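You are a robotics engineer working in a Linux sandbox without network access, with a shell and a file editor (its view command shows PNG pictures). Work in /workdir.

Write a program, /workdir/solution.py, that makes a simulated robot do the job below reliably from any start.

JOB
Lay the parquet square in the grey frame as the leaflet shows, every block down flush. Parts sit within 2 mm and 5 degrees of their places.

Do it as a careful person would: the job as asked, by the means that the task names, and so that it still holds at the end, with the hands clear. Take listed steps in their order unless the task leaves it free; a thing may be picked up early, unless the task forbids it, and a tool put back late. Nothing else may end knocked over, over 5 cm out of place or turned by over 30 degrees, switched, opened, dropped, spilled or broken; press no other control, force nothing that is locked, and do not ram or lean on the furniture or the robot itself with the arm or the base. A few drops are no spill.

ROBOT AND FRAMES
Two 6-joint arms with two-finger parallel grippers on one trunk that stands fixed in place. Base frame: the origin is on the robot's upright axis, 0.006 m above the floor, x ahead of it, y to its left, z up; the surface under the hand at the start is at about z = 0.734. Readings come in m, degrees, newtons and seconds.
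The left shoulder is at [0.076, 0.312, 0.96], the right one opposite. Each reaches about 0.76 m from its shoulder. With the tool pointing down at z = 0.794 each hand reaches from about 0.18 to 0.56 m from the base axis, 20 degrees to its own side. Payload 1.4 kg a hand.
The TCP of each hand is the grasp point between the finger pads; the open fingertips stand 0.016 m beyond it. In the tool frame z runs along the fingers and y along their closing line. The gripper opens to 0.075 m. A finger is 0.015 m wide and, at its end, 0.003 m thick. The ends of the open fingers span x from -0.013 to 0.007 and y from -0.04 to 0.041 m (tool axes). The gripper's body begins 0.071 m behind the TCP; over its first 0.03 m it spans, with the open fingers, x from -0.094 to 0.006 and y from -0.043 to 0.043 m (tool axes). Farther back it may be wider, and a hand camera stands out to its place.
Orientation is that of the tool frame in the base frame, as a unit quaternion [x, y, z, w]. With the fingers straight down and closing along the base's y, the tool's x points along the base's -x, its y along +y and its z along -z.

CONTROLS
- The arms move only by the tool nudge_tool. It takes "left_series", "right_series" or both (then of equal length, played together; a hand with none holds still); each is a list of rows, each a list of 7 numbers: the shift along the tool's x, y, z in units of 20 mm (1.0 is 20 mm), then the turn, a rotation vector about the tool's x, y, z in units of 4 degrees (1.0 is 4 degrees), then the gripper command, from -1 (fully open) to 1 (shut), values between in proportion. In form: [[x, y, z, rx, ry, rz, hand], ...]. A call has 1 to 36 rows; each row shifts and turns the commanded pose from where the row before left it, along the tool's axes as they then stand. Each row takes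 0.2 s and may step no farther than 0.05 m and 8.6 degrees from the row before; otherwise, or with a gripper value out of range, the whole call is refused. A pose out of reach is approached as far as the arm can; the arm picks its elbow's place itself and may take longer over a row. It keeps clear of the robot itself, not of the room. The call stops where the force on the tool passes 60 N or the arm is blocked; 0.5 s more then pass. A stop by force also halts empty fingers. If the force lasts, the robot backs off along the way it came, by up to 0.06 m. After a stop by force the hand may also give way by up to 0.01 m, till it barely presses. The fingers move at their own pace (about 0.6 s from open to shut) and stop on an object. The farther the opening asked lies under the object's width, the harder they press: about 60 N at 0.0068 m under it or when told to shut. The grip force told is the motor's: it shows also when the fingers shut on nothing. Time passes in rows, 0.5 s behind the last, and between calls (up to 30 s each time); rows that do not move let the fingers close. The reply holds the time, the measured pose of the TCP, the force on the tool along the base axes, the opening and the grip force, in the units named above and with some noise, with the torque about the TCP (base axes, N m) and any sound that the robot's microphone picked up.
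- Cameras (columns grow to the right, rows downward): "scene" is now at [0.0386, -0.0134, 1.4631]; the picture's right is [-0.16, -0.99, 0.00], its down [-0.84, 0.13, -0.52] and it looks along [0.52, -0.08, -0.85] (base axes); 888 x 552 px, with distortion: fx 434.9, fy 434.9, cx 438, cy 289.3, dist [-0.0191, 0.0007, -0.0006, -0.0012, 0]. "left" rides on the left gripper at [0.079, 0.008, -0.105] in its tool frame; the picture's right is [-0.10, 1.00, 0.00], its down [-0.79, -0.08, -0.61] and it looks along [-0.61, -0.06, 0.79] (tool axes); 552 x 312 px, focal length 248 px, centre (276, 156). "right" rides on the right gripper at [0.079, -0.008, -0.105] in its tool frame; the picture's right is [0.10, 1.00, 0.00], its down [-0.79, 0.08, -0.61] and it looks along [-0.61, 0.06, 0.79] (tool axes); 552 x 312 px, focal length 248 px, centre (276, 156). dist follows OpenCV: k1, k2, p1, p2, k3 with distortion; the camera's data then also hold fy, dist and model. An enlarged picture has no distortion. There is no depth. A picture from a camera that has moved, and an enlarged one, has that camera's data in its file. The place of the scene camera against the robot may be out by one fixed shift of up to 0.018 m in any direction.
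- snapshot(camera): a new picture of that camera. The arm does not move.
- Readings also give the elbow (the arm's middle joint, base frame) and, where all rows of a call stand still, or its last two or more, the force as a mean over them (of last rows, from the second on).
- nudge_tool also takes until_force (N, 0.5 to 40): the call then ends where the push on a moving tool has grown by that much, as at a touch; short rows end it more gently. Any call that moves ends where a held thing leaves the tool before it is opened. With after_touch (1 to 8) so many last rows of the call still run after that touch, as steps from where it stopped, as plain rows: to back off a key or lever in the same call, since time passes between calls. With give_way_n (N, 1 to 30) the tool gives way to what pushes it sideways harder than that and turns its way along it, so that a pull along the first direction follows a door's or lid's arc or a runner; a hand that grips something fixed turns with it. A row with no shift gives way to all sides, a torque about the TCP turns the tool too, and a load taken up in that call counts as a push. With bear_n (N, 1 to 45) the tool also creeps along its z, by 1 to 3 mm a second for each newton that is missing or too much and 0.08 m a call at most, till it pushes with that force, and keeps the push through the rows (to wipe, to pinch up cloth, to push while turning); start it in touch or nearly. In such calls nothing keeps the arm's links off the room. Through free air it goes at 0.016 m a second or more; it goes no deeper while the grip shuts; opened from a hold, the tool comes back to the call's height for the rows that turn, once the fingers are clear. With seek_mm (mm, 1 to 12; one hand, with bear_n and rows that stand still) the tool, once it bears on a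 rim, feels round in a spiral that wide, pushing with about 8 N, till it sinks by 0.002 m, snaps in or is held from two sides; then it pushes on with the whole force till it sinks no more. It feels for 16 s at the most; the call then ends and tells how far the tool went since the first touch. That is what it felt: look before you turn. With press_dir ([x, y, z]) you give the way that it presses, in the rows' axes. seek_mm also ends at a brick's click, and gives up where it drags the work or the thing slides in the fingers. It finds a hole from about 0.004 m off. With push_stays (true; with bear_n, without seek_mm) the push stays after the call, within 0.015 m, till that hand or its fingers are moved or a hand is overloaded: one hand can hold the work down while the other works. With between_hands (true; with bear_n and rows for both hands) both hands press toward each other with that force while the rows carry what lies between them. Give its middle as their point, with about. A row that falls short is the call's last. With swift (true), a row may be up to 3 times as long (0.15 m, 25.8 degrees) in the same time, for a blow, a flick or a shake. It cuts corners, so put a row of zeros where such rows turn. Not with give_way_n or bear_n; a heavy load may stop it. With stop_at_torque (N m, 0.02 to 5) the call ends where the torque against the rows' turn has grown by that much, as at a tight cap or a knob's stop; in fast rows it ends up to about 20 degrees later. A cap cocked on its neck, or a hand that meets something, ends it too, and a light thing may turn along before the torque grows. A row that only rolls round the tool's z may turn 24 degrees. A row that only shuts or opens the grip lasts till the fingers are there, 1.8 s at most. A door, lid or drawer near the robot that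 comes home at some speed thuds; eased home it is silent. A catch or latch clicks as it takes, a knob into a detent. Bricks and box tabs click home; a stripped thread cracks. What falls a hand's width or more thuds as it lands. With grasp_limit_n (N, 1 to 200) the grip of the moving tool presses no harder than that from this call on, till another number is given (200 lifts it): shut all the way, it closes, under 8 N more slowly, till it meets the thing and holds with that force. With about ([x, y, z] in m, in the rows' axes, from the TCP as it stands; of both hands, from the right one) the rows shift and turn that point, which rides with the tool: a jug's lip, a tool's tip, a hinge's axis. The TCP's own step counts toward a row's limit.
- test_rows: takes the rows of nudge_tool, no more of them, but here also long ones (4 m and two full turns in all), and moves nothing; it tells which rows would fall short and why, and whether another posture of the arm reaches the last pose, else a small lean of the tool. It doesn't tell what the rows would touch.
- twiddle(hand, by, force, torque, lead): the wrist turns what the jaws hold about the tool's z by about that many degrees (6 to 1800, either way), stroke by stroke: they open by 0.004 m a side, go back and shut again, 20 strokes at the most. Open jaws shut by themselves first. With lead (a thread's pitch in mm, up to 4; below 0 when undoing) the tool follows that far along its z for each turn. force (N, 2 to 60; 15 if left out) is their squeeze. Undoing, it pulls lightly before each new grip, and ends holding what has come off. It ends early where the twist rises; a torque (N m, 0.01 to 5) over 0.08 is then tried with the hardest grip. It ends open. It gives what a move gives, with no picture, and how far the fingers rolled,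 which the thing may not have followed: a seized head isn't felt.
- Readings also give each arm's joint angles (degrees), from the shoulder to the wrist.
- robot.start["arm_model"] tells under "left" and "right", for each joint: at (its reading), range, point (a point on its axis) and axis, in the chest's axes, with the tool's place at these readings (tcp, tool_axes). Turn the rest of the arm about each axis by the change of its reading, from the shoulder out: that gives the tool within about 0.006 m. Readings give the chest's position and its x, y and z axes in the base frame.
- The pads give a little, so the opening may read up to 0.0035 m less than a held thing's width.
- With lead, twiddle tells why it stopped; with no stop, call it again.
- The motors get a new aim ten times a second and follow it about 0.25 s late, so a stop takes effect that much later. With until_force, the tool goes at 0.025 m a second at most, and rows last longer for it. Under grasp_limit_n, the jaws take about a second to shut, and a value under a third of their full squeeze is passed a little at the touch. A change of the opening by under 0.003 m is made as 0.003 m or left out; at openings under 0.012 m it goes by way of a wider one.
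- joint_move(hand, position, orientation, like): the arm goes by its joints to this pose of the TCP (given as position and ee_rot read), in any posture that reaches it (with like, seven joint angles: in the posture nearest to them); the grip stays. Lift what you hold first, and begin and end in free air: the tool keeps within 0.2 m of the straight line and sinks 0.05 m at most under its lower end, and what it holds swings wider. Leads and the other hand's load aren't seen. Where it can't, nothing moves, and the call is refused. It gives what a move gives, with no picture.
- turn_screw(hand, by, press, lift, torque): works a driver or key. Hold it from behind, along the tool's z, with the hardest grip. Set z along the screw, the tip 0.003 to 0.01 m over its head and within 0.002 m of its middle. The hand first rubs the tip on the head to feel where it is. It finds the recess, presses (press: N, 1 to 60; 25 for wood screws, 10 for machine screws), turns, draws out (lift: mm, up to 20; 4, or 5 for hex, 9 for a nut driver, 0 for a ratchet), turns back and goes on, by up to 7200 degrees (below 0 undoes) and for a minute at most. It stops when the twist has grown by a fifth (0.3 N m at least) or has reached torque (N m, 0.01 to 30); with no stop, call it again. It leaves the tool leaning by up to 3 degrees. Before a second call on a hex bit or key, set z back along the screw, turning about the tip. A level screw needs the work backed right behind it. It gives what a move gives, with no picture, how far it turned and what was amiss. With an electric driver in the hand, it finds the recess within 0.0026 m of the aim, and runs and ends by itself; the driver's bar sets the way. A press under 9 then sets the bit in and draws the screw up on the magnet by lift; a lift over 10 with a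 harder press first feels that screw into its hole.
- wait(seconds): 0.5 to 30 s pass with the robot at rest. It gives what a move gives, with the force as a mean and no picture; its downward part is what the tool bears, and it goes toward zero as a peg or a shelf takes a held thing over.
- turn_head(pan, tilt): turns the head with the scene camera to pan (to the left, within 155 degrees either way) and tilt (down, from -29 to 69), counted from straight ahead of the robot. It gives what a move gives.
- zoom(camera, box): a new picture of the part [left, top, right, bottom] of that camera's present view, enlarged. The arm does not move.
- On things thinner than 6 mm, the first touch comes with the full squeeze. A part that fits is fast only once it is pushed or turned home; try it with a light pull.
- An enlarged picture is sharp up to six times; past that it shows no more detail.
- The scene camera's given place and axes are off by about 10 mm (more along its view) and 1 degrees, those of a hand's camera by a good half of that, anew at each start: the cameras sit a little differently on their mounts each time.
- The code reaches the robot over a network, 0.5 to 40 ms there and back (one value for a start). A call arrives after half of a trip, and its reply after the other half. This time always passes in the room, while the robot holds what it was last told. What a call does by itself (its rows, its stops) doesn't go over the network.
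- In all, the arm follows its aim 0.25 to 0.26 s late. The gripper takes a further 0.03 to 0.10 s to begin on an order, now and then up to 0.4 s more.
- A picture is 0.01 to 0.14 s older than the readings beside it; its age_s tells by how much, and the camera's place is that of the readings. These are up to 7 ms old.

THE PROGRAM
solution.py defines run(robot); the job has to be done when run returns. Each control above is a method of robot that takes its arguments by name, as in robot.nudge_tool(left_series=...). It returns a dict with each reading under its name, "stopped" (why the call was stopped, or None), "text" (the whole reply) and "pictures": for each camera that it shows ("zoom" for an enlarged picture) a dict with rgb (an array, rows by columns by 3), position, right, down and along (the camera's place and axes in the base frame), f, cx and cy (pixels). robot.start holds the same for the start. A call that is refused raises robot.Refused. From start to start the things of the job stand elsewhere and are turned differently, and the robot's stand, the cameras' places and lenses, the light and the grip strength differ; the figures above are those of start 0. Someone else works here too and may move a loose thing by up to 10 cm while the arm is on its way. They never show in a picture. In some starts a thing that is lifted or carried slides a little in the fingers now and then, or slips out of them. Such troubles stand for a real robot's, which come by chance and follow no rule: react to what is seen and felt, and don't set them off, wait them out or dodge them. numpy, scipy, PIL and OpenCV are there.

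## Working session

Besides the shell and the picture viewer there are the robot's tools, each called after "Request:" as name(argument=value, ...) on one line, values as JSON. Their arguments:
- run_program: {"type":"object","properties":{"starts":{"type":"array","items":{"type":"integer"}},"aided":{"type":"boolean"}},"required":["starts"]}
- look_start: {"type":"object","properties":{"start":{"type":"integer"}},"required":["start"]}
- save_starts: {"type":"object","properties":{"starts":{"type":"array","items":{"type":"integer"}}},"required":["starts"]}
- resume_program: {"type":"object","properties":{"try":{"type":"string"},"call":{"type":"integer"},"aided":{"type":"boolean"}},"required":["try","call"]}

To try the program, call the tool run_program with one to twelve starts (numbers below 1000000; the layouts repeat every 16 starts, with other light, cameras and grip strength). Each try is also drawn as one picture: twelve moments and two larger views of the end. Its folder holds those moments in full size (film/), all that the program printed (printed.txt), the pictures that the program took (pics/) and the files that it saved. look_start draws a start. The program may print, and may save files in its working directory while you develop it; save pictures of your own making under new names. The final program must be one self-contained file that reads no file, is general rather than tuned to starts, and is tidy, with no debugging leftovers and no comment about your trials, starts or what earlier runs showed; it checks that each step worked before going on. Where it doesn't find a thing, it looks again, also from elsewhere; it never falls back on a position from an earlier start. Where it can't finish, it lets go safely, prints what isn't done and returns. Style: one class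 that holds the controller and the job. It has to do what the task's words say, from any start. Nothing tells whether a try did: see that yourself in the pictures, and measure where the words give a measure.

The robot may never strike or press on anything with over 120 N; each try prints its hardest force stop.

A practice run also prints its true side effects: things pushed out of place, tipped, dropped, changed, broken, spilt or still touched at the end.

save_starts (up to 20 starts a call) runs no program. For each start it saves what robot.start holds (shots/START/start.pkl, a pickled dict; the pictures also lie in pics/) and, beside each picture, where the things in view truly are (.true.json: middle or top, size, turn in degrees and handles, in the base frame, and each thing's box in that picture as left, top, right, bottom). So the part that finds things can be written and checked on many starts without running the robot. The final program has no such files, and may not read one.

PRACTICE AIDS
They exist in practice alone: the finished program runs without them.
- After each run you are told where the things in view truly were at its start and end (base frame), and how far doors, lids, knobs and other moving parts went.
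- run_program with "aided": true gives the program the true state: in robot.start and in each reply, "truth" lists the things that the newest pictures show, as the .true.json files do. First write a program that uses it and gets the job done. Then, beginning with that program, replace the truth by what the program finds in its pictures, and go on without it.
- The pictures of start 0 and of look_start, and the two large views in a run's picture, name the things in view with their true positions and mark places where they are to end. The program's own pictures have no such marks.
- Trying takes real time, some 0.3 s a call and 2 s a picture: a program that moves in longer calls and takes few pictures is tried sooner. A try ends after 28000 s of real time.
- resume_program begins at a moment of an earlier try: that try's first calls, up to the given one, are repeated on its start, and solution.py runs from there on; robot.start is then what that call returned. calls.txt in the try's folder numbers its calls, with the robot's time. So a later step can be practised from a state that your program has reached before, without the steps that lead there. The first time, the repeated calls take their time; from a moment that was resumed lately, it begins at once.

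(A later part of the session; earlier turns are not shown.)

```bash
cd /workdir && sed -n 420,830p dev/job.py
```

```text
        return view

    def calibrate(self, arm):
        """Lets the hand look at the things on the bench from several postures."""
        middle = np.clip(self.frame.pose[1, 3], 0.3 * SIDE[arm.hand] - 0.25, 0.3 * SIDE[arm.hand] + 0.25)
        good = 0
        for x, y, heading, pitch in ((0.33, 0, 0, 0), (0.35, 0.15, -60, -10), (0.35, -0.15, 60, 10), (0.4, 0, 0, -25)) * 2:
            tool = pose((x, middle + y, self.bench + (0.1 if good else 0.18))) @ fingertips(heading * DEG, pitch * DEG)
            if strain(arm, tool) < np.inf and self.travel(arm, tool):
                if arm.camera is None:
                    self.find_fingers(arm)
                good += arm.camera is not None and self.look(arm).placed
            if good == 3:
                break
        return good > 1

    def check_hold(self, arm, spread):
        """Looks how the block sits in the fingers."""
        block = arm.block
        views = [self.look(arm)]
        block.pose = self.tool(arm) @ arm.hold
        self.refresh(block, views + self.close_up(block, 0.03), spread, SLIP * (2, 1, 2.5, 1.5, 3, 1.5), best=0.5)
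        arm.hold = inverse(self.tool(arm)) @ block.pose
        return not block.doubted

    # Planning.

    def slots(self, kind):
        return [self.frame.pose @ flat_pose(0, 0, THICK, side * np.pi / 2) @ pose((*np.multiply(PATTERN[kind], PITCH), 0))
                for side in range(COUNTS[kind])]

    def laid(self, *left_out):
        return [block for block in self.lying(*left_out) if block.goal is not None]

    def loose(self):
        return [block for block in self.lying() if block.goal is None]

    def outlines(self, blocks):
        """The outlines of these blocks and of the frame's rails, seen from above."""
        return [footprint(body) for body in [Record(shape=rail, pose=self.frame.pose) for rail in FRAME.rails] + blocks]

    def pose_cost(self, arm, tool):
        """How awkward it is to come down to a pose. After setbacks, chance has a say, so that other ways get tried."""
        cost = strain(arm, tool)
        room = wall_room(arm, tool, gripper_balls(tool, 0.06), self.leaflet) if cost < np.inf else 0
        if room < 0.017:
            return np.inf
        cost = max(cost, strain(arm, shifted(tool, UP * 0.045))) + max(0.038 - room, 0) / (6 * MM)
        return cost + min(self.setbacks, 4) * self.random.random()

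    def room(self, tool, gap, bodies):
        balls = gripper_balls(tool, gap)
        near = [body for body in bodies if norm(body.pose[:3, 3] - tool[:3, 3]) < 0.35]
        return min(clearance(balls, near), 3 * (lowest(balls) - self.bench))

    def take(self, arm, block, where, grasp):
        """The plan to have the fingers round a block that lies at this pose, with the best opening for it."""
        tool = where @ grasp.tool
        plan = Record(arm=arm, block=block, pose=where, grasp=grasp, cost=self.pose_cost(arm, tool))
        if plan.cost < np.inf:
            others = [self.frame] + self.lying(block)
            room, plan.gap = max((min(play, self.room(tool, width_of(block) + 2 * play, others)), width_of(block) + 2 * play)
                                 for play in (2 * MM, 4 * MM, 7 * MM))
            plan.cost += 6 * MM / room - 0.85 if room > MM else np.inf
        return plan

    def takes(self, arm, block, where, grasp):
        return [self.take(arm, block, where @ turn, grasp) for turn in symmetries(block.kind)]

    def picks(self, block, where, rolls=(0,)):
        """All the ways to pick up a block that lies at this pose, easiest first."""
        plans = [plan for arm in self.arms for grasp in grasps_of(block.shape, rolls) for plan in self.takes(arm, block, where, grasp)]
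        for plan in plans:
            plan.cost += plan.grasp.cost
        return ranked(plans)

    def lays(self, kind, slot):
        """The ways to put a block into a slot, easiest first; one that is out of reach is set down short of it."""
        block = Record(shape=SHAPES[kind])
        others = [footprint(other) for other in self.laid()]
        shorts = [0] + list(itertools.takewhile(
            lambda short: all(apart(footprint(placed(block, slot @ pose((0, -short - 0.02, 0)))), other) > -2 * MM for other in others),
            np.arange(0.012, 0.13, 0.012)))
        above = slot @ pose(UP * (3 * MM if kind == "oak" else GRIP_DEPTH + 3 * MM))
        plans = []
        for arm, grasp in itertools.product(self.arms, grasps_of(block.shape)):
            cost, short = min((self.pose_cost(arm, slot @ pose((0, -short, 0)) @ grasp.tool) + (short and 2.5 + short * 15), short) for short in shorts)
            if cost < np.inf and self.room(above @ pose((0, -short, 0)) @ grasp.tool, width_of(block) + 0.01, self.laid()) > MM:
                plans.append(Record(arm=arm, grasp=grasp, slot=slot, short=short, cost=1.5 * (cost + grasp.cost)))
        return ranked(plans)

    def best_pair(self, block, where, lays, least=np.inf):
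        """The easiest way to pick up a block from this pose and lay it with the same grasp."""
        best = Record(cost=least, pick=None)
        for lay in itertools.takewhile(lambda lay: lay.cost < best.cost, lays):
            for pick in self.takes(lay.arm, block, where, lay.grasp):
                if pick.cost + lay.cost < best.cost:
                    best = Record(cost=pick.cost + lay.cost, pick=pick, lay=lay)
        return best

    def on_ground(self, points):
        """Whether points lie in or just beside the area that the things took up at first."""
        return beyond(points, self.ground).max(axis=-1) < 0.02

    def free_spots(self, block, in_frame):
        """Poses of all sorts at which a block would lie clear of everything else."""
        spots = self.random.uniform((*self.ground.min(axis=0), -np.pi), (*self.ground.max(axis=0), np.pi), (150000, 3))
        outlines = spots[:, None, :2] + block.shape.outline @ Rotation.from_rotvec(-spots * UP).as_matrix()[:, :2, :2]
        free = np.flatnonzero(self.on_ground(outlines).all(axis=1))
        for other in self.outlines(self.lying(block) + [self.leaflet] + ([] if in_frame else [self.frame])):
            free = free[apart(outlines[free], other) > 0.01]
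        unlike = np.unique(np.floor(spots[free] / (0.04, 0.04, 15 * DEG)), axis=0, return_index=True)[1]
        return [self.level(flat_pose(x, y, 0, yaw)) for x, y, yaw in self.random.permutation(spots[free[unlike]])[:600]]

    def best_relay(self, block, lays):
        """The easiest way to set a block down where it can be taken for one of these lays, or without any, out of the way."""
        picks = varied(self.picks(block, block.pose, np.linspace(-1, 1, 5) * 0.008 / width_of(block)))
        lays = varied(lays)
        best = Record(cost=np.inf, pick=None)
        for spot in self.free_spots(block, bool(lays)) if picks else []:
            onward = self.best_pair(block, spot, lays, best.cost).cost if lays else 20 * norm(spot[:2, 3] - self.frame.pose[:2, 3] + (0.1, 0))
            for pick in itertools.takewhile(lambda pick: pick.cost + onward < best.cost, picks):
                put = self.take(pick.arm, block, spot, Record(tool=inverse(pinched(inverse(pick.grasp.tool)))))
                if pick.cost + put.cost + onward < best.cost:
                    best = Record(cost=pick.cost + put.cost + onward, pick=pick, put=put)
        return best

    def pokes(self, block, point, way, stroke, lead=5 * MM):
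        """The ways to bear on a point of a block with the shut fingertips and move it by a stroke, easiest first."""
        others = [self.frame] + self.lying(block)
        plans = []
        for arm, slant in itertools.product(self.arms, SLANTS):
            tool = shifted(slant, carry(block.pose, point))
            if strain(arm, tool) < np.inf:
                back = next((back for back in np.arange(30) * MM if clearance(gripper_balls(shifted(tool, -way * back), 0), [block]) > 0), 0.03)
                start, end = shifted(tool, -way * (back + lead)), shifted(tool, stroke - way * back)
                cost = max(self.pose_cost(arm, start), self.pose_cost(arm, shifted(end, way * BEARING))) + 200 * back + 3 * (1 + tool[2, 2])
                if cost < np.inf:
                    room = min(self.room(between(start, end, share), 0, others) for share in np.linspace(0, 1, 5))
                    plans.append(Record(arm=arm, block=block, start=start, way=way, lead=lead, stroke=stroke,
                                        cost=cost + 6 * MM / room if room > MM else np.inf))
        return ranked(plans)

    def pushes(self, block, axis, stroke):
        """The ways to move a block by a stroke, pushing it along one of its own axes, easiest first."""
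        half = np.array([block.shape.outline[[0, 3], 0].mean(), width_of(block) / 2, 0])
        for (depth, lead), aside in itertools.product(((GRIP_DEPTH, 5 * MM), (5 * MM, 2 * MM)), (0, -0.5, 0.5)):
            plans = self.pokes(block, half * (aside * (axis == 0) - axis) - UP * depth, block.pose[:3, :3] @ axis, stroke, lead)
            if plans:
                return plans
        return []

    def drags(self, block, stroke):
        """The ways to move a block by a stroke, bearing on its top, easiest first."""
        spare = block.shape.outline[3, 0] - 0.015
        for along in (0, -0.5, 0.5, -1, 1):
            plans = self.pokes(block, (along * spare, 0, 0), -UP, stroke)
            if plans:
                return plans
        return []

    def best_shove(self, block):
        """The easiest way to slide a block that is too far away or hemmed in to where it can be picked up."""
        others = self.outlines(self.lying(block) + [self.leaflet])
        plans = []
        for axis, distance in itertools.product(np.r_[np.eye(3)[:2], -np.eye(3)[:2]], (0.025, 0.05, 0.09, 0.13)):
            stroke = block.pose[:3, :3] @ axis * distance
            goal = shifted(block.pose, stroke)
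            if all(apart(swept(block, goal), other) > -MM for other in others) and self.on_ground(goal[:2, 3]):
                for pick in self.picks(block, goal)[:1]:
                    for plan in self.pushes(block, axis, stroke)[:1] + self.drags(block, stroke)[:1]:
                        plan.cost += pick.cost + 20 * distance
                        plans.append(plan)
        return next(iter(ranked(plans)), None)

    def entry(self, block, target, play):
        """The pose near a target at which a block has most nearly this play all round, with its neighbours as they lie."""
        others = [other for other in self.outlines(self.laid()) if apart(footprint(placed(block, target)), other) < 6 * MM]
        length = block.shape.outline[0, 0]

        def at(step):
            return target @ flat_pose(step[0] * MM, step[1] * MM, 0, step[2] * MM / length)

        def cost(step):
            spare = np.array([apart(footprint(placed(block, at(step))), other) - play for other in others]) / MM
            return np.sum((step - 0.5 * np.array(BUTTS[block.kind])) ** 2) + 4 * np.sum(np.minimum(spare, 0) ** 2)

        return at(optimize.minimize(cost, np.zeros(3), method="Powell", tol=0.01).x)

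    # Handling blocks.

    def pick(self, plan):
        arm, block = plan.arm, plan.block
        block.pose, arm.gap = plan.pose, FULL_GAP
        if not self.travel(arm, shifted(block.pose @ plan.grasp.tool, UP * 0.022)):
            return False
        if not self.refresh(block, [self.look(arm)], spread_of(2, 0.3, 0.1, 1.5)):
            self.mislay(block)
            return False
        tool, arm.gap = block.pose @ plan.grasp.tool, plan.gap
        if not self.descend(arm, shifted(tool, UP * MM), onward=[-UP * MM]):
            return False
        if difference(self.tool(arm), tool)[2] > (4 + min(self.setbacks, 3)) * MM:
            return False
        if not self.grip(arm, 0) or abs(self.read_gap(arm) + MM - width_of(block)) > 3 * MM:
            block.doubted = True
            self.grip(arm, plan.gap)
            return False
        arm.block, arm.hold, block.goal = block, pinched(inverse(self.tool(arm)) @ block.pose), None
        return True

    def release(self, arm, where, gap):
        """Eases the fingers so that they still guide the block as it settles, then opens them and rises."""
        block, arm.block = arm.block, None
        block.pose, block.doubted = where, True
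        self.grip(arm, width_of(block) + MM)
        return self.grip(arm, gap) and self.glide(arm, [shifted(self.planned_tool(arm), UP * 0.02)])

    def put(self, plan):
        """Sets the held block down on a free spot."""
        arm = plan.arm
        if not self.travel(arm, shifted(plan.pose, UP * DESCENT) @ inverse(arm.hold)):
            return False
        self.check_hold(arm, SLIP)
        above = shifted(plan.pose, UP * 0.012) @ inverse(arm.hold)
        return self.descend(arm, above, onward=[-UP * 0.012]) and self.release(arm, plan.pose, plan.gap)

    def lay(self, plan):
        """Lowers the held block between its neighbours as far as the fingers allow, and lets it slide home.

        While it catches on their edges, it is tried again with more play, a firmer push and some feeling about.
        """
        arm, block = plan.arm, plan.arm.block
        target = plan.slot @ pose((0, -plan.short, 0))
        rim = RAIL if block.kind == "oak" else THICK
        if not (self.travel(arm, shifted(target, UP * (THICK + 8 * MM)) @ inverse(arm.hold)) and self.check_hold(arm, SLIP)):
            return False
        for play, push, radius in np.multiply(ATTEMPTS, MM):
            entry = self.entry(block, target, play)
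            if not (self.descend(arm, shifted(entry, UP * (THICK + 5 * MM)) @ inverse(arm.hold)) and self.check_hold(arm, 0.7 * SLIP)):
                return False
            seated = entry @ inverse(arm.hold)
            spare = lowest(gripper_balls(seated, width_of(block))) - self.frame.pose[2, 3] - rim - 2.5 * MM
            depth = np.clip(THICK - 3 * MM + spare, MM, THICK - 4 * MM) + push
            onward = [entry[:3, :2] @ step * radius - UP * depth for step in (FEEL if radius else FEEL[:1])]
            if not (self.descend(arm, shifted(seated, UP * (THICK - 3 * MM)), onward=onward) and self.check_hold(arm, spread_of(1, 2, 2, 0.5))):
                return False
            if offsets(block, entry)[:, 2].max() < rim - 2.5 * MM:
                block.goal, block.mends = plan.slot, 0
                return self.release(arm, entry, width_of(block) + 0.012)
        for other in self.laid():
            other.mends = 0
        return False

    def put_away(self, arm):
        """Sets the held block down on the nearest free spot."""
        block = arm.block
        for _ in range(3):
            grasp = Record(tool=inverse(arm.hold))
            plans = [self.take(arm, block, spot, grasp) for spot in self.free_spots(block, False)]
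            for plan in plans:
                plan.cost += 10 * norm(difference(plan.pose, self.tool(arm))[:3])
            for plan in ranked(plans)[:1]:
                self.put(plan)
            if not arm.block:
                return
        tool = self.tool(arm)
        room = min(clearance(self.balls(arm, tool), [self.frame] + self.lying()), lowest(self.balls(arm, tool)) - self.bench)
        self.glide(arm, [shifted(tool, -UP * room)])
        if arm.block:
            self.release(arm, self.tool(arm) @ arm.hold, width_of(block) + 0.012)

    def poke(self, plan):
        """Bears on a block and moves it. The joints are soft, so the hand aims past where the block is to end."""
        arm, block = plan.arm, plan.block
        arm.gap = FULL_GAP
        if not (self.travel(arm, shifted(plan.start, UP * 0.022)) and self.look(arm).placed) or block.doubted:
            return False
        arm.gap, block.doubted = 0, True
        if not self.descend(arm, shifted(plan.start, UP * MM), onward=[-UP * MM]):
            return False
        block.pose = self.level(shifted(block.pose, plan.stroke))
        bearing = plan.way * (plan.lead + BEARING)
        end = bearing + plan.stroke + BEARING * np.cross(plan.way, np.cross(unit(plan.stroke), plan.way))
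        return self.glide(arm, [shifted(plan.start, shift) for shift in (bearing, end, end, plan.stroke)], 5 * MM)

    # The job.

    def tally(self, worked):
        self.setbacks = max(self.setbacks - 0.5, 0) if worked else self.setbacks + 1

    def mend(self, block):
        """Pushes or presses a laid block home, or gives it up to be laid anew; tells whether there was anything to do."""
        miss = offsets(block, block.goal)
        inward = (-miss * BUTTS[block.kind]).max(axis=0)
        plans = []
        if miss[:, 2].max() < PROUD and inward.max() > (MM if self.loose() else 2 * MM):
            axis = np.eye(3)[inward.argmax()] * BUTTS[block.kind]
            aside = np.clip(np.multiply(BUTTS[block.kind], MM) - miss.mean(axis=0), -0.1 * inward.max(), 0.1 * inward.max())
            stroke = block.goal[:3, :2] @ np.where(axis, axis * inward.max(), aside)[:2]
            plans = self.pushes(block, axis, stroke) or inward.max() > 2 * MM and self.drags(block, stroke)
        elif miss[:, 2].max() > PROUD and norm(miss[:, :2]).max() < 4 * MM:
            high = block.shape.corners[:4][miss[:, 2] >= miss[:, 2].mean()].mean(axis=0)
            plans = self.pokes(block, 0.4 * high, -UP, -UP * miss[:, 2].mean())
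        if plans and block.mends < (3 if is_seated(block) else 5):
            block.mends += 1
            self.tally(self.poke(plans[0]))
        elif is_seated(block):
            return False
        else:
            block.goal = None
        return True

    def relay(self, block, lays):
        """Brings a block to a better place; tells whether it found a way."""
        plan = self.best_relay(block, lays)
        if plan.pick:
            self.tally(self.pick(plan.pick) and self.put(plan.put))
            return True
        plan = self.best_shove(block)
        if plan:
            self.tally(self.poke(plan))
        return bool(plan)

    def fill(self, kind, slots):
        """Works toward filling the slot that is hardest to reach; tells whether it found a way."""
        lays = sorted(filter(None, (self.lays(kind, slot) for slot in slots)), key=lambda lays: -lays[0].cost)
        blocks = [block for block in self.loose() if block.kind == kind]
        if not lays or not blocks:
            return False
        pairs = [[self.best_pair(block, block.pose, ways) for block in blocks] for ways in lays]
        costs = np.array([[min(pair.cost, 40 - k) for pair in row] for k, row in enumerate(pairs)])
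        chosen = optimize.linear_sum_assignment(costs[:len(blocks)])[1][0]
        pair = pairs[0][chosen]
        if not pair.pick:
            return any(self.relay(block, lays[0]) for block in blocks[chosen:] + blocks[:chosen])
        needed = swept(placed(blocks[chosen], pair.lay.slot), pair.lay.slot @ pose((0, -pair.lay.short - 0.015, 0)))
        for other in self.loose():
            if other is not blocks[chosen] and apart(footprint(other), needed) < 0.012:
                return self.relay(other, [])
        self.tally(self.pick(pair.pick) and self.lay(pair.lay))
        return True

    def advance(self):
        """Takes the next step; tells whether there was one."""
        for arm in self.arms:
            if arm.block:
                self.put_away(arm)
        if any(block.doubted for block in self.blocks + self.strays):
            self.survey()
        for kind in PATTERN:
            if any(self.mend(block) for block in self.laid() if block.kind == kind):
                return True
            slots = [slot for slot in self.slots(kind) if not any(np.allclose(block.goal, slot) for block in self.laid())]
            if slots:
                return self.fill(kind, slots)
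        return False

    def prepare(self):
        """Maps the bench and learns how the arms err; tells whether that worked."""
        self.park(*self.arms)
        if not self.find_workplace():
            return False
        self.survey()
        self.ground = hull(np.concatenate([footprint(body) for body in [self.frame] + self.blocks]))
        if not all(self.calibrate(arm) for arm in self.arms):
            return False
        self.sweep()
        return True

    def work(self):
        idle = 0
        for _ in range(MOST_STEPS):
            idle = 0 if self.advance() else idle + 1
            if idle and not self.unfinished():
                self.check_flush()
                if not self.unfinished():
                    return
            elif idle > 3:
                return
            elif idle:
                self.tally(False)
                for block in self.loose():
                    if self.in_frame(block.pose):
                        self.mislay(block)
                self.survey(*self.blocks, *self.strays)
                self.sweep()

    def unfinished(self):
        counts = {kind: COUNTS[kind] - sum(block.kind == kind and is_seated(block) for block in self.laid()) for kind in PATTERN}
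        return {kind: count for kind, count in counts.items() if count}

    def run(self):
        try:
            if self.prepare():
                self.work()
            for arm in self.arms:
                if arm.block:
                    self.put_away(arm)
            self.park(*self.arms)
        except self.robot.Refused as refusal:
            print("The robot refused:", refusal)
        left = ", ".join(f"{count} {kind}" for kind, count in self.unfinished().items())
        print(f"Not done; still to be laid: {left}." if left else "The parquet square is laid.")


def run(robot):
    Parquet(robot).run()
```

```bash
cd /workdir && cat dev/arm.py | sed -n 100,216p; cat tmp/q5.py; cat tmp/sol_r.py; cat dev/ed.py
```

```text
    for part in gripper_parts(gap) + [part * (1, SIDE[hand], 1) for part in LEFT_CAMERA]:
        hide(view, carry(links[-1], part), MM * view.f)
    points = [link[:3, 3] for link in links[1:5]] + [carry(links[-1], (-WRIST_TO_TCP[0], 0, -0.11))]
    points.insert(2, carry(links[2], (FOREARM[0], 0, 0)))
    for first, last, radius in zip(points, points[1:], (0.055, 0.055, 0.04, 0.055, 0.04)):
        hide(view, np.array([first, last]), radius * view.f / norm((first + last) / 2 - view.pose[:3, 3]))


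def grid(xs, ys, zs, radius):
    return np.c_[box(xs, ys, zs), np.full(len(xs) * len(ys) * len(zs), radius * MM)]


# Balls that cover the gripper, as x, y, z and radius: one finger; the palm, the camera and the wrist.
FINGER_BALLS = np.concatenate([grid(np.linspace(back, 7, count), (0, thick), (z,), 0) for back, count, thick, z in
                               ((-4, 4, 3, 16), (-9, 5, 4, 11), (-13, 6, 5, 6), (-18, 6, 6, 0), (-29, 7, 8, -11), (-50, 7, 17, -34))])
BODY_BALLS = np.r_[grid(range(-85, 1, 17), (-36, -12, 12, 36), (-80,), 22), grid((70, 90), (-20, 0, 20), (-108, -130), 24),
                   grid((-44,), (0,), (-120, -170, -220), 60)]


def gripper_balls(tool, gap):
    fingers = [(FINGER_BALLS + (0, gap / 2, 0, 0)) * (1, side, 1, 1) for side in (-1, 1)]
    balls = np.concatenate(fingers + [BODY_BALLS])
    return np.c_[carry(tool, balls[:, :3]), balls[:, 3]]


def block_balls(block):
    points = np.linspace(*block.shape.edges[4:8].transpose(1, 0, 2), 8).reshape(-1, 3)
    return np.c_[carry(block.pose, points), np.full(len(points), CHAMFER)]


def clearance(balls, bodies):
    gaps = [np.inf]
    for body in bodies:
        local = carry(inverse(body.pose), balls[:, :3])
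        gaps += [((local @ hull[:, :3].T - hull[:, 3]).max(axis=1) - balls[:, 3]).min() for hull in body.shape.hulls]
    return min(gaps)


def wall_room(arm, tool, balls, leaflet):
    """How clear a hand stays of the leaflet and of the robot's shoulder plate, both truly and by the arm's readings."""
    joints = joints_for(arm, tool)
    motions = [inverse(arm.from_map)] + ([] if joints is None else [tool @ inverse(arm_frames(arm.hand, joints)[-1])])
    return clearance(balls, [leaflet] + [placed(SHOULDERS, motion @ SHOULDERS.pose) for motion in motions])


def lowest(balls):
    return (balls[:, 2] - balls[:, 3]).min()


def fingertips(heading, pitch, roll=0.0):
    """The tool's pose with its lowest fingertip corner at the origin, pointing down and, by the pitch, along the heading."""
    return (pose((0, 0, 5.5 * MM * abs(np.sin(pitch))), (0, 0, heading)) @ pose(turn=(roll, 0, 0))
            @ pose(turn=(0, np.pi - pitch, 0)) @ pose((-1.5 * MM, 0, -16 * MM)))


SLANTS = [fingertips(*np.multiply(angles, DEG)) for angles in itertools.product(range(-150, 151, 25), (0, 18, 33), (0, -20, 20, -38, 38, -52, 52))]


def grasps_of(shape, rolls=(0,)):
    """The ways to pinch a block across its width, each with the tool's pose in the block's frame.

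    A rolled pinch reaches farther; the block turns square to the fingers as they shut.
    """
    reach = min(shape.outline[3, 0] - 0.016, 0.054)
    return [Record(heading=heading, pitch=pitch, tool=pose((along, 0, -GRIP_DEPTH)) @ fingertips(heading, pitch, roll),
                   cost=(along / 0.04) ** 2 + (pitch / (30 * DEG)) ** 2 + abs(roll) / (6 * DEG))
            for along in (np.linspace(-reach, reach, 2 * int(reach / 0.016) + 1) if reach > 0.016 else (0,))
            for heading in (0, np.pi) for pitch in np.array([0, 12, 23, 33, -12, -23, -33]) * DEG for roll in rolls]


def pinched(hold):
    """How a block comes to sit in the tool's frame when the fingers shut on it: square to them and in their middle."""
    axis = np.cross(hold[:3, 1], (0, np.sign(hold[1, 1]), 0))
    hold = pose((0, 0, 0.012), unit(axis) * np.arcsin(norm(axis))) @ shifted(hold, (0, 0, -0.012))
    return shifted(hold, (0, -hold[1, 3], 0))


def width_of(block):
    return 2 * block.shape.outline[0, 1]


def placed(block, where):
    return Record(shape=block.shape, pose=where)


def offsets(block, goal):
    """How far the corners of a block's top are from where a pose would have them, in that pose's axes."""
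    return carry(inverse(goal) @ block.pose, block.shape.corners[:4]) - block.shape.corners[:4]


def is_seated(block):
    """Whether a block is down in its slot. The frame has so little play that all are in their places once all are seated."""
    miss = offsets(block, block.goal)
    return np.abs(miss[:, :2]).max() < 3.5 * MM and miss[:, 2].max() < PROUD


def swept(block, goal):
    """The outline of the area that a block covers on its way to a pose."""
    return hull(np.r_[footprint(block), footprint(placed(block, goal))])


def overlap(block, body):
    core = block.shape.corners.mean(axis=0)
    points = np.concatenate([np.linspace(core, corner - 4 * MM * np.sign(corner - core), 8) for corner in block.shape.corners])
    return clearance(np.c_[carry(block.pose, points), np.zeros(len(points))], [body]) < -MM


def ranked(plans):
    return sorted((plan for plan in plans if plan.cost < np.inf), key=lambda plan: plan.cost)


def varied(plans):
    """The easiest few of ranked plans that differ in more than where along the block they grip."""
    kinds = {}
    for plan in plans:
        kinds.setdefault((plan.arm.hand, plan.grasp.heading, plan.grasp.pitch), plan)
    return list(kinds.values())[:14]
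import re,glob,numpy as np
L=dict(oak=113,walnut=66,maple=38,cherry=19); W=dict(oak=19,walnut=9,maple=19,cherry=19); R={}
for p in sorted(glob.glob('runs/02[136]_start*/trace.txt')):
    T=open(p).read().splitlines(); k=None
    for i,l in enumerate(T):
        if re.match(r' *\d+ lay ',l): k=0
        elif k is not None and re.match(r' *\d+   refresh ',l):
            k+=1
            if k>=3 and k%2:
                s=np.array(re.search(r'slot\[(.*)\]',l).group(1).split(),float); kind=l.split()[2]
                top=s[2]+np.radians(abs(s[3]))*W[kind]+np.radians(abs(s[4]))*L[kind]
                miss=float(re.search(r'miss \[(.*?)\]',T[i-2]).group(1).split()[2])
                R.setdefault((kind,'release' in T[i+1]),[]).append((round(top,1),miss,(k-1)//2))
        elif re.match(r' *\d+ \w',l): k=None
for k,v in sorted(R.items()):
    v=sorted(v); print(k,len(v),np.percentile([x[0] for x in v],[0,25,50,75,90]),' '.join('%.1f/%.1f/%d'%x for x in (v[-14:] if k[1] else v)))
import sys,pickle; sys.path.insert(0,'/workdir/dev')
import spy,job
def body(j):
    d=pickle.load(open('/workdir/tmp/state.pkl','rb')); del d['reading']; vars(j).update(d)
    j.frame.shape=job.FRAME
    for b in j.blocks: b.shape=job.SHAPES[b.kind]
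    j.prepare=lambda:True; j.run()
def run(robot): spy.run(robot,body)
"""Helpers for scripted edits."""
class File:
    def __init__(s,n): s.p=f'/workdir/dev/{n}.py'; s.t=open(s.p).read()
    def __enter__(s): return s
    def __exit__(s,e,*a):
        if e is None: open(s.p,'w').write(s.t)
    def sub(s,a,b):
        assert s.t.count(a)==1,(s.t.count(a),a); s.t=s.t.replace(a,b)
    def cut(s,a,b,new):
        assert s.t.count(a)==1,(s.t.count(a),a); i=s.t.index(a); j=s.t.index(b,i+1) if b else len(s.t); s.t=s.t[:i]+new+s.t[j:]
```

```bash
cd /workdir && cat dev/find.py; cat dev/spy.py | head -130; cat dev/brief.py
```

```text
from vis import *

CELL = 0.002
SYMMETRY = {"oak": 1, "walnut": 2, "maple": 2, "cherry": 4}


def plan_edges(views, area, z, blur):
    """Maps of the edges that the views show on a level plane, for eight directions, indexed by y and x."""
    xs, ys = (low + (np.arange(2 * int((high - low) / CELL)) - 0.5) * CELL / 2 for low, high in zip(*area))
    points = np.stack(np.meshgrid(xs, ys, [z]), axis=-1)[:, :, 0]
    maps = np.zeros((8, len(ys) // 2, len(xs) // 2), np.float32)
    for view in views:
        rows, columns = np.nonzero(lookup(view.hidden, project(view, points[::8, ::8])) == 0)
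        if len(rows) < 20:
            continue
        top, left = 4 * max(rows.min() - 1, 0), 4 * max(columns.min() - 1, 0)
        pixels = project(view, points[2 * top:8 * rows.max() + 8, 2 * left:8 * columns.max() + 8])
        part = edge_maps(Record(image=resample(view.image, pixels), hidden=lookup(view.hidden, pixels), maps={}), blur)
        window = maps[:, top:top + part.shape[1], left:left + part.shape[2]]
        np.maximum(window, part, out=window)
    return maps


def outline_maps(views, area, z, depth, blur):
    """For sixteen outward directions, the signs of the side of an upright body whose top lies at height z."""
    top, foot = (plan_edges(views, area, height, blur) for height in (z, z - depth))
    rows, columns = np.indices(top.shape[1:])
    eye = (views[0].pose[:2, 3] - area[0]) / CELL
    maps = []
    for k, angle in enumerate(np.arange(16) * np.pi / 8):
        facing = (eye[0] - columns) * np.cos(angle) + (eye[1] - rows) * np.sin(angle) > 0
        maps.append(np.where(facing, 0.4 * top[k % 8] + 0.6 * foot[k % 8], top[k % 8]))
    return np.array(maps)


def proposals(maps, area, z, outlines, symmetry, count):
    """The level poses at which the outlines best match the maps."""
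    reach = max(norm(outline).max() for outline in outlines)
    pad = int(reach / CELL) + 2
    height, width = maps.shape[1:]
    padded = np.pad(maps, ((0, 0), (pad, pad), (pad, pad)))
    best, best_yaw = np.zeros((2, height, width), np.float32)
    for yaw in np.linspace(0, 2 * np.pi / symmetry, int(np.pi * reach / CELL / symmetry) + 1, endpoint=False):
        score = 0
        for outline in outlines:
            corners = outline @ flat_pose(0, 0, 0, yaw)[:2, :2].T
            for first, last, normal in zip(corners, np.roll(corners, -1, axis=0), outward(corners)):
                layer = padded[int(np.rint(np.arctan2(normal[1], normal[0]) * 8 / np.pi)) % 16]
                shares = np.linspace(0.2, 0.8, int(np.clip(norm(last - first) / 0.012, 2, 5)))
                cells = np.rint((first + shares[:, None] * (last - first)) / CELL).astype(int) + pad
                score = score + np.sqrt(sum(layer[y:y + height, x:x + width] for x, y in cells))
        best_yaw[score > best] = yaw
        best = np.maximum(best, score)
    rows, columns = np.nonzero((best == cv2.dilate(best, np.ones((11, 11), np.uint8))) & (best > 0))
    return [flat_pose(*(area[0] + CELL * np.array([columns[k], rows[k]])), z, best_yaw[rows[k], columns[k]])
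            for k in np.argsort(-best[rows, columns])[:count]]


def face_colours(views, body, others, grow):
    """Log colours on a body's top face, or around it where the outline is grown."""
    outline = body.shape.outline
    ring = np.concatenate([np.linspace(a + grow * n, b + grow * n, 16)[4:-4] for a, b, n in zip(outline, np.roll(outline, -1, axis=0), outward(outline))])
    points = carry(body.pose, np.c_[ring, np.zeros(len(ring))])
    view = min(views, key=lambda view: norm(project(view, body.pose[:3, 3]) / view.hidden.shape[::-1] - 0.5))
    return np.log(resample(cv2.blur(view.image, (3, 3)), project(view, points)[:, None])[:, 0] + 8)[in_sight(view, points, others)]


def find_leaflet(view, frame):
    """Finds the leaflet, which leans behind the frame."""
    finds = []
    for ahead, across, turn in itertools.product(np.linspace(0.17, 0.29, 4), np.linspace(-0.2, 0.2, 11), (-10, 0, 10)):
        foot = frame.pose @ flat_pose(ahead, across, -PLATE, turn * DEG)
        guess = Record(shape=LEAFLET, pose=foot @ LEAFLET_LEAN)
        found = fit([(view, [guess], [])], foot, spread_of(16, 0.5, 0.1, 4))
        finds.append(Record(shape=LEAFLET, pose=found.motion @ guess.pose, support=found.support))
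    return max(finds, key=lambda found: found.support)


def find_frame(views):
    area = np.array([(0.2, -0.55), (0.8, 0.55)])
    outlines = [rectangle(half, half) for half in (FRAME_OUTER, FRAME_INNER)]
    finds = []
    for z in (0.76, 0.73, 0.79):
        for guess in proposals(outline_maps(views, area, z, 0, 8), area, z - RAIL, outlines, 4, 2):
            guess = flat_pose(*guess[:3, 3], wrap(yaw_of(guess), np.pi / 2))
            finds.append(locate(views, Record(shape=FRAME, pose=guess), [], spread_of(8, 12, 1, 1.5)))
    return max(finds, key=lambda found: found.support, default=None)


def likeness(views, kind, found, others):
    """How much a fitted body looks like a block of that kind; above 0.5 it is one."""
    top, around = (face_colours(views, found, others, grow) for grow in (-0.005, 0.018))
    if found.support < 0.6 or min(len(top), len(around)) < 8:
        return 0.0
    sides = [(found.contrast * found.borne)[(found.edge % 4 == k) & (found.edge < 8)] for k in range(4)]
    sides = [side.mean() for side in sides if len(side)]
    colour = np.median(top, axis=0)
    red, green, blue = colour - np.median(around, axis=0)
    tint = {"oak": red - blue + 0.15, "walnut": -green - 0.08, "maple": green + 0.15, "cherry": red - green - 0.12}[kind]
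    if len(sides) < 3 or tint < 0 or colour[0] - colour[2] < 0.08:
        return 0.0
    return found.support + min(*sides, 0.3) * 2 - 3 * np.abs(top - colour).mean() - 0.3


def symmetries(kind):
    return [flat_pose(0, 0, 0, 2 * np.pi * k / SYMMETRY[kind]) for k in range(SYMMETRY[kind])]


def hull(points):
    return cv2.convexHull(points[:, :2].astype(np.float32))[:, 0].astype(float)


def footprint(body):
    """The outline of a body as seen from above."""
    return hull(carry(body.pose, body.shape.corners))


def beyond(points, outline):
    """How far each point lies outside each side of a convex outline."""
    normals = outward(outline)
    return points @ np.swapaxes(normals, -1, -2) - np.sum(normals * outline, axis=-1)[..., None, :]


def apart(first, second):
    """The gap between two convex outlines, below 0 where they overlap."""
    return np.maximum(*(beyond(a, b).min(axis=-2).max(axis=-1) for a, b in ((first, second), (second, first))))
"""Development wrapper: logs robot calls, method calls and fits; can replay a log."""
import pickle,time,traceback,os,sys
import job,vis
from dbg import *
class Spy:
    def __init__(s,robot):
        s.robot=robot; s.start=robot.start if 'scene' in robot.start['pictures'] else dict(robot.start,pictures=robot.snapshot(camera='scene')['pictures']); s.Refused=robot.Refused; s.log=[]; s.t=0
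    def __getattr__(s,name):
        def f(**k):
            t=time.time(); r=getattr(s.robot,name)(**k); s.t+=time.time()-t
            q=dict(r); q['pictures']={c:dict(p,rgb=cv2.imencode('.png',p['rgb'],[cv2.IMWRITE_PNG_COMPRESSION,1])[1]) for c,p in r['pictures'].items()}
            s.log.append((name,k,q))
            if r.get('stopped'): say('STOPPED',r['stopped'])
            for line in r['text'].splitlines():
                if not any(line.startswith(x) for x in ('left','right','time_s','chest','head')) and name=='nudge_tool' and line.strip() and line not in SEEN: SEEN.add(line); say('TEXT',line[:200])
            return r
        return f
SEEN=set()
class Replay:
    class Refused(Exception): pass
        D=pickle.load(open(path+'/log.pkl','rb')); s.start=D['start']; s.all=D['log']; s.n=0
    def __getattr__(s,name):
        def f(**k):
            if s.n>=len(s.all) or s.all[s.n][0]!=name: raise EOFError(f'replay ends at {s.n}')
            r=dict(s.all[s.n][2]); s.n+=1; r['pictures']={c:dict(p,rgb=cv2.imdecode(p['rgb'],1)) for c,p in r['pictures'].items()}; return r
        return f
S=Record(depth=0,out=None,spy=None,job=None,fits=[],sups=[],keep=False)
def say(*a):
    print(f'{len(S.spy.log):4d} '+'  '*S.depth+' '.join(fmt(x) for x in a),file=S.out,flush=True)
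def rel(T):
    F=S.job.frame; T=inverse(F.pose)@T if F else T
    return '<%.1f %.1f %.1f y%.1f t%.1f>'%(*T[:3,3]/MM,yaw_of(T)/DEG,np.arccos(min(abs(T[2,2]),1))/DEG)
def fmt(x):
    if isinstance(x,np.ndarray): return rel(x) if x.shape==(4,4) else str(np.round(x,2)) if x.size<13 else f'arr{x.shape}'
    if isinstance(x,(float,np.floating)): return '%.4g'%x
    if isinstance(x,Record):
        d=vars(x)
        if 'pitch' in d: return 'g'+str(np.r_[d['tool'][0,3]/MM,d['heading']/DEG,d['pitch']/DEG,np.arcsin(d['tool'][2,1])/DEG].round().astype(int).tolist()).replace(' ','')
        if 'hand' in d: return d['hand']
        if 'hidden' in d: return 'view'
        if 'kind' in d: return d['kind']+rel(d['pose'])
        if 'support' in d: return 'fit(%.2f)'%d['support']+(rel(d['pose']) if 'pose' in d else '')
        return '{'+' '.join(f'{k}={fmt(v)}' for k,v in d.items() if k not in('shape','tool','hold','depth','end'))+'}'
    if isinstance(x,(list,tuple)): return '['+' '.join(fmt(y) for y in x[:4])+(' ..]' if len(x)>4 else ']')
    return str(x)
def traced(cls,names,quiet=()):
    for n in names:
        if not hasattr(cls,n): continue
        def w(self,*a,_f=getattr(cls,n),_n=n,**k):
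            say(_n,*[x for x in a if not isinstance(x,list)],*[f'{p}={fmt(q)}' for p,q in k.items()]); S.depth+=1
            try: r=_f(self,*a,**k)
            except Exception as e: say('!!',repr(e)); raise
            finally: S.depth-=1
            if r is False or isinstance(r,np.bool_) and not r or _n in quiet: say('->',_n,r)
            return r
        setattr(cls,n,w)
def slot_error(j,b):
    E=[inverse(k)@b.pose@t for k in j.slots(b.kind) for t in job.symmetries(b.kind)]
    e=min((six(e) for e in E),key=norm)
    return 'slot'+str(e.round(1)) if norm(e[:2])<100 else ''
def note(j,what,views,block):
    S.fits.append(Record(n=len(S.spy.log),what=what,frame=j.frame.pose,index=[k for k,b in enumerate(j.blocks) if b is block],
        blocks=[Record(kind=b.kind,pose=b.pose,goal=b.goal,doubted=b.doubted,held=any(a.block is b for a in j.arms)) for b in j.blocks],
        views=[Record(n=v.n,pose=v.pose,hidden=cv2.imencode('.png',v.hidden)[1]) for v in views]))
def load(path):
    D=pickle.load(open(path+'/log.pkl','rb')); F=pickle.load(open(path+'/fits.pkl','rb'))
    def get(n,what=None,k=0):
        f=[f for f in F if f.n==n and what in(None,f.what)][k]; vs=[]
        for u in f.views:
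            p=list(D['log'][u.n-1][2]['pictures'].values())[0]; v=vis.make_view(dict(p,rgb=cv2.imdecode(p['rgb'],1))); v.pose=u.pose; v.hidden=cv2.imdecode(u.hidden,0); v.n=u.n; vs.append(v)
        B=[Record(**vars(b),shape=SHAPES[b.kind]) for b in f.blocks]
        return Record(views=vs,frame=Record(shape=FRAME,pose=f.frame),blocks=B,block=B[f.index[0]] if f.index else None,after=getattr(f,'after',None))
    return D,F,get
def hook():
    P=job.Parquet
    fit0=vis.fit
    def fit(*a,**k):
        r=fit0(*a,**k); S.last=r; S.sups.append(r.support)
        return r
    import find,arm
    mv=vis.make_view
    def make_view(p): v=mv(p); v.n=len(S.spy.log); return v
    job.make_view=make_view
    for m in (vis,find,arm,job): m.fit=fit
    look0=P.look
    def look(self,arm,*a,**k):
        T=self.tool(arm); v=look0(self,arm,*a,**k); note(self,'look',[v],None); say('look',arm.hand,'sup %.2f n%d'%(S.last.support,S.last.count),job.difference(self.tool(arm),T)/sp(1,1,1,1,1,1)); return v
    P.look=look
    ff=P.find_fingers
    def find_fingers(self,arm): r=ff(self,arm); say('fingers %.2f'%S.last.support,six(S.last.motion)); return r
    P.find_fingers=find_fingers
    rf=P.refresh
    def refresh(self,block,views,*a,**k):
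        P0=block.pose; was=block.doubted; note(self,'refresh',views,block); n=len(S.sups); r=rf(self,block,views,*a,**k); S.fits[-1].after=block.pose; d=six(inverse(P0)@block.pose)
        what={'survey':'recheck','check_flush':'flush'}.get(sys._getframe(1).f_code.co_name,'refresh')
        if what=='flush': say(what,block.kind,r,'%.2f'%S.last.support,'proud %.1f'%(job.offsets(block,block.goal)[:,2].max()/MM))
        elif what!='recheck' or not r or was or np.abs(d).max()>.7 or len(S.sups)>n+1: say(what,block.kind,r,'/'.join('%.2f'%x for x in S.sups[n:]),'n%d'%S.last.count,'moved',d.round(1),slot_error(self,block))
        return r
    P.refresh=refresh
    d0=P.drive
    def drive(self,arm,path,*a,**k):
        r=d0(self,arm,path,*a,**k)
        if any(q is None for q in path): say('drive UNREACHABLE'); return r
        d=job.difference(self.tool(arm),job.true_tool(arm.hand,arm.errors,path[-1]))/sp(1,1,1,1,1,1)
        say('drive %d'%len(path),'miss',d.round(1),'F',np.array(self.reading[arm.hand+'_ft_force']).round(),'gap %.1f'%(self.read_gap(arm)/MM),'' if r else 'FAILED'); return r
    P.drive=drive
    traced(P,'find_workplace survey calibrate travel pick lay put put_away release poke relay add_block trace sweep check_flush'.split())
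def run(robot,body,out='trace.txt'):
    S.spy=Spy(robot); S.out=open(out,'w'); S.moves=[]; hook(); t=time.time()
    try:
        S.job=job.Parquet(S.spy); body(S.job)
    except EOFError as e: print(e)
    except Exception: print(traceback.format_exc()[-900:])
    finally:
        say('real %.0f s, robot %.0f s'%(time.time()-t,S.spy.t))
        say('final',' '.join(b.kind[0]+'(%.1f %.1f)'%tuple(job.offsets(b,b.goal).mean(0)[:2]/MM) for b in sorted(S.job.laid(),key=lambda b:b.kind)))
        for a in S.job.arms: say(a.hand,'offsets',a.errors[0]/DEG,'backlash',a.errors[4]/DEG,'base',a.errors[5]/sp(1,1,1,1,1,1))
        pickle.dump(S.fits,open(os.path.join(os.path.dirname(out),'fits.pkl'),'wb'))
        if not isinstance(robot,Replay): pickle.dump(dict(start=robot.start,log=S.spy.log,moves=S.moves),open('log.pkl','wb'))
"""Short digest of a trace: one line per top-level action."""
import sys,re
def digest(path):
    acts=[]
    for l in open(path+'/trace.txt'):
        n,rest=l[:4].strip(),l[5:].rstrip()
        if not rest.startswith(' '): acts.append([n,rest,[]])
        elif acts: acts[-1][2].append(rest.strip())
    for n,h,body in acts:
        w=h.split()[0]; m=re.search(r'arm=(\w)',h); k=re.search(r'block=(\w+)<(\S+) (\S+)',h); c=re.findall(r'cost=([\d.]+)',h)
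        s=f"{n} {w} {m.group(1) if m else ''} {k.group(1)+'@%.0f,%.0f'%(float(k.group(2)),float(k.group(3))) if k else ''} {'c%.0f'%float(c[-1]) if c else ''}"
        g=re.search(r'grasp=g(\S+)',h)
        if g and w=='pick': s+=' '+g.group(1)
        sh=re.search(r'short=([\d.]+)',h)
        if sh and float(sh.group(1)): s+=' short'+sh.group(1)
        st=re.search(r'stroke=(\[.*?\])',h)
        if st: s+=' '+re.sub(r' +',' ',st.group(1))
        if re.search(r'way=\[.* -1\. *\]',h): s+=' TOP'
        sl=[]; first=True
        for b in body:
            if b.startswith('look'): first=True; sup=float(b.split()[3]); sl+=['L%.2f'%sup] if sup<.75 else []
            elif b.startswith('refresh') and (first or 'False' in b):
                first=False; x=re.search(r'slot\[(.*)\]',b)
                if 'False' in b: sl.append('NO:'+b.split()[1]+b.split()[3])
                elif x and w in('lay','poke'): v=x.group(1).split(); sl.append('('+' '.join(v[:3])+')')
            elif b.startswith('flush'): v=b.split(); sl.append(v[1][0]+v[-1]+('' if v[2]=='True' else '!'))
            elif b.startswith('recheck'):
                x=re.search(r'slot\[(.*)\]',b) or re.search(r'moved \[(.*)\]',b); v=b.split()
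                if 'False' in b: sl.append('NO:'+v[1]+v[3])
                elif 'slot' in b or '/' in v[3]: sl.append(v[1][0]+(v[3] if '/' in v[3] else '')+'['+' '.join(x.group(1).split()[i] for i in (0,1,2,5))+']')
            elif b.startswith(('STOPPED','->','!!','add_block','trace','release','drive UN')) and n not in('8','9','10'): sl.append('|' if b.startswith('release') else b[:60])
        if w in('drive','left','right','calibrate','find_workplace') and not sl: continue
        if w in('final','real'): s=h
        print(' =>' if w=='survey' else '\n'+re.sub(' +',' ',s),' '.join(sl),end='')
for p in sys.argv[1:]: print('==',p,end=''); digest(p); print()
```

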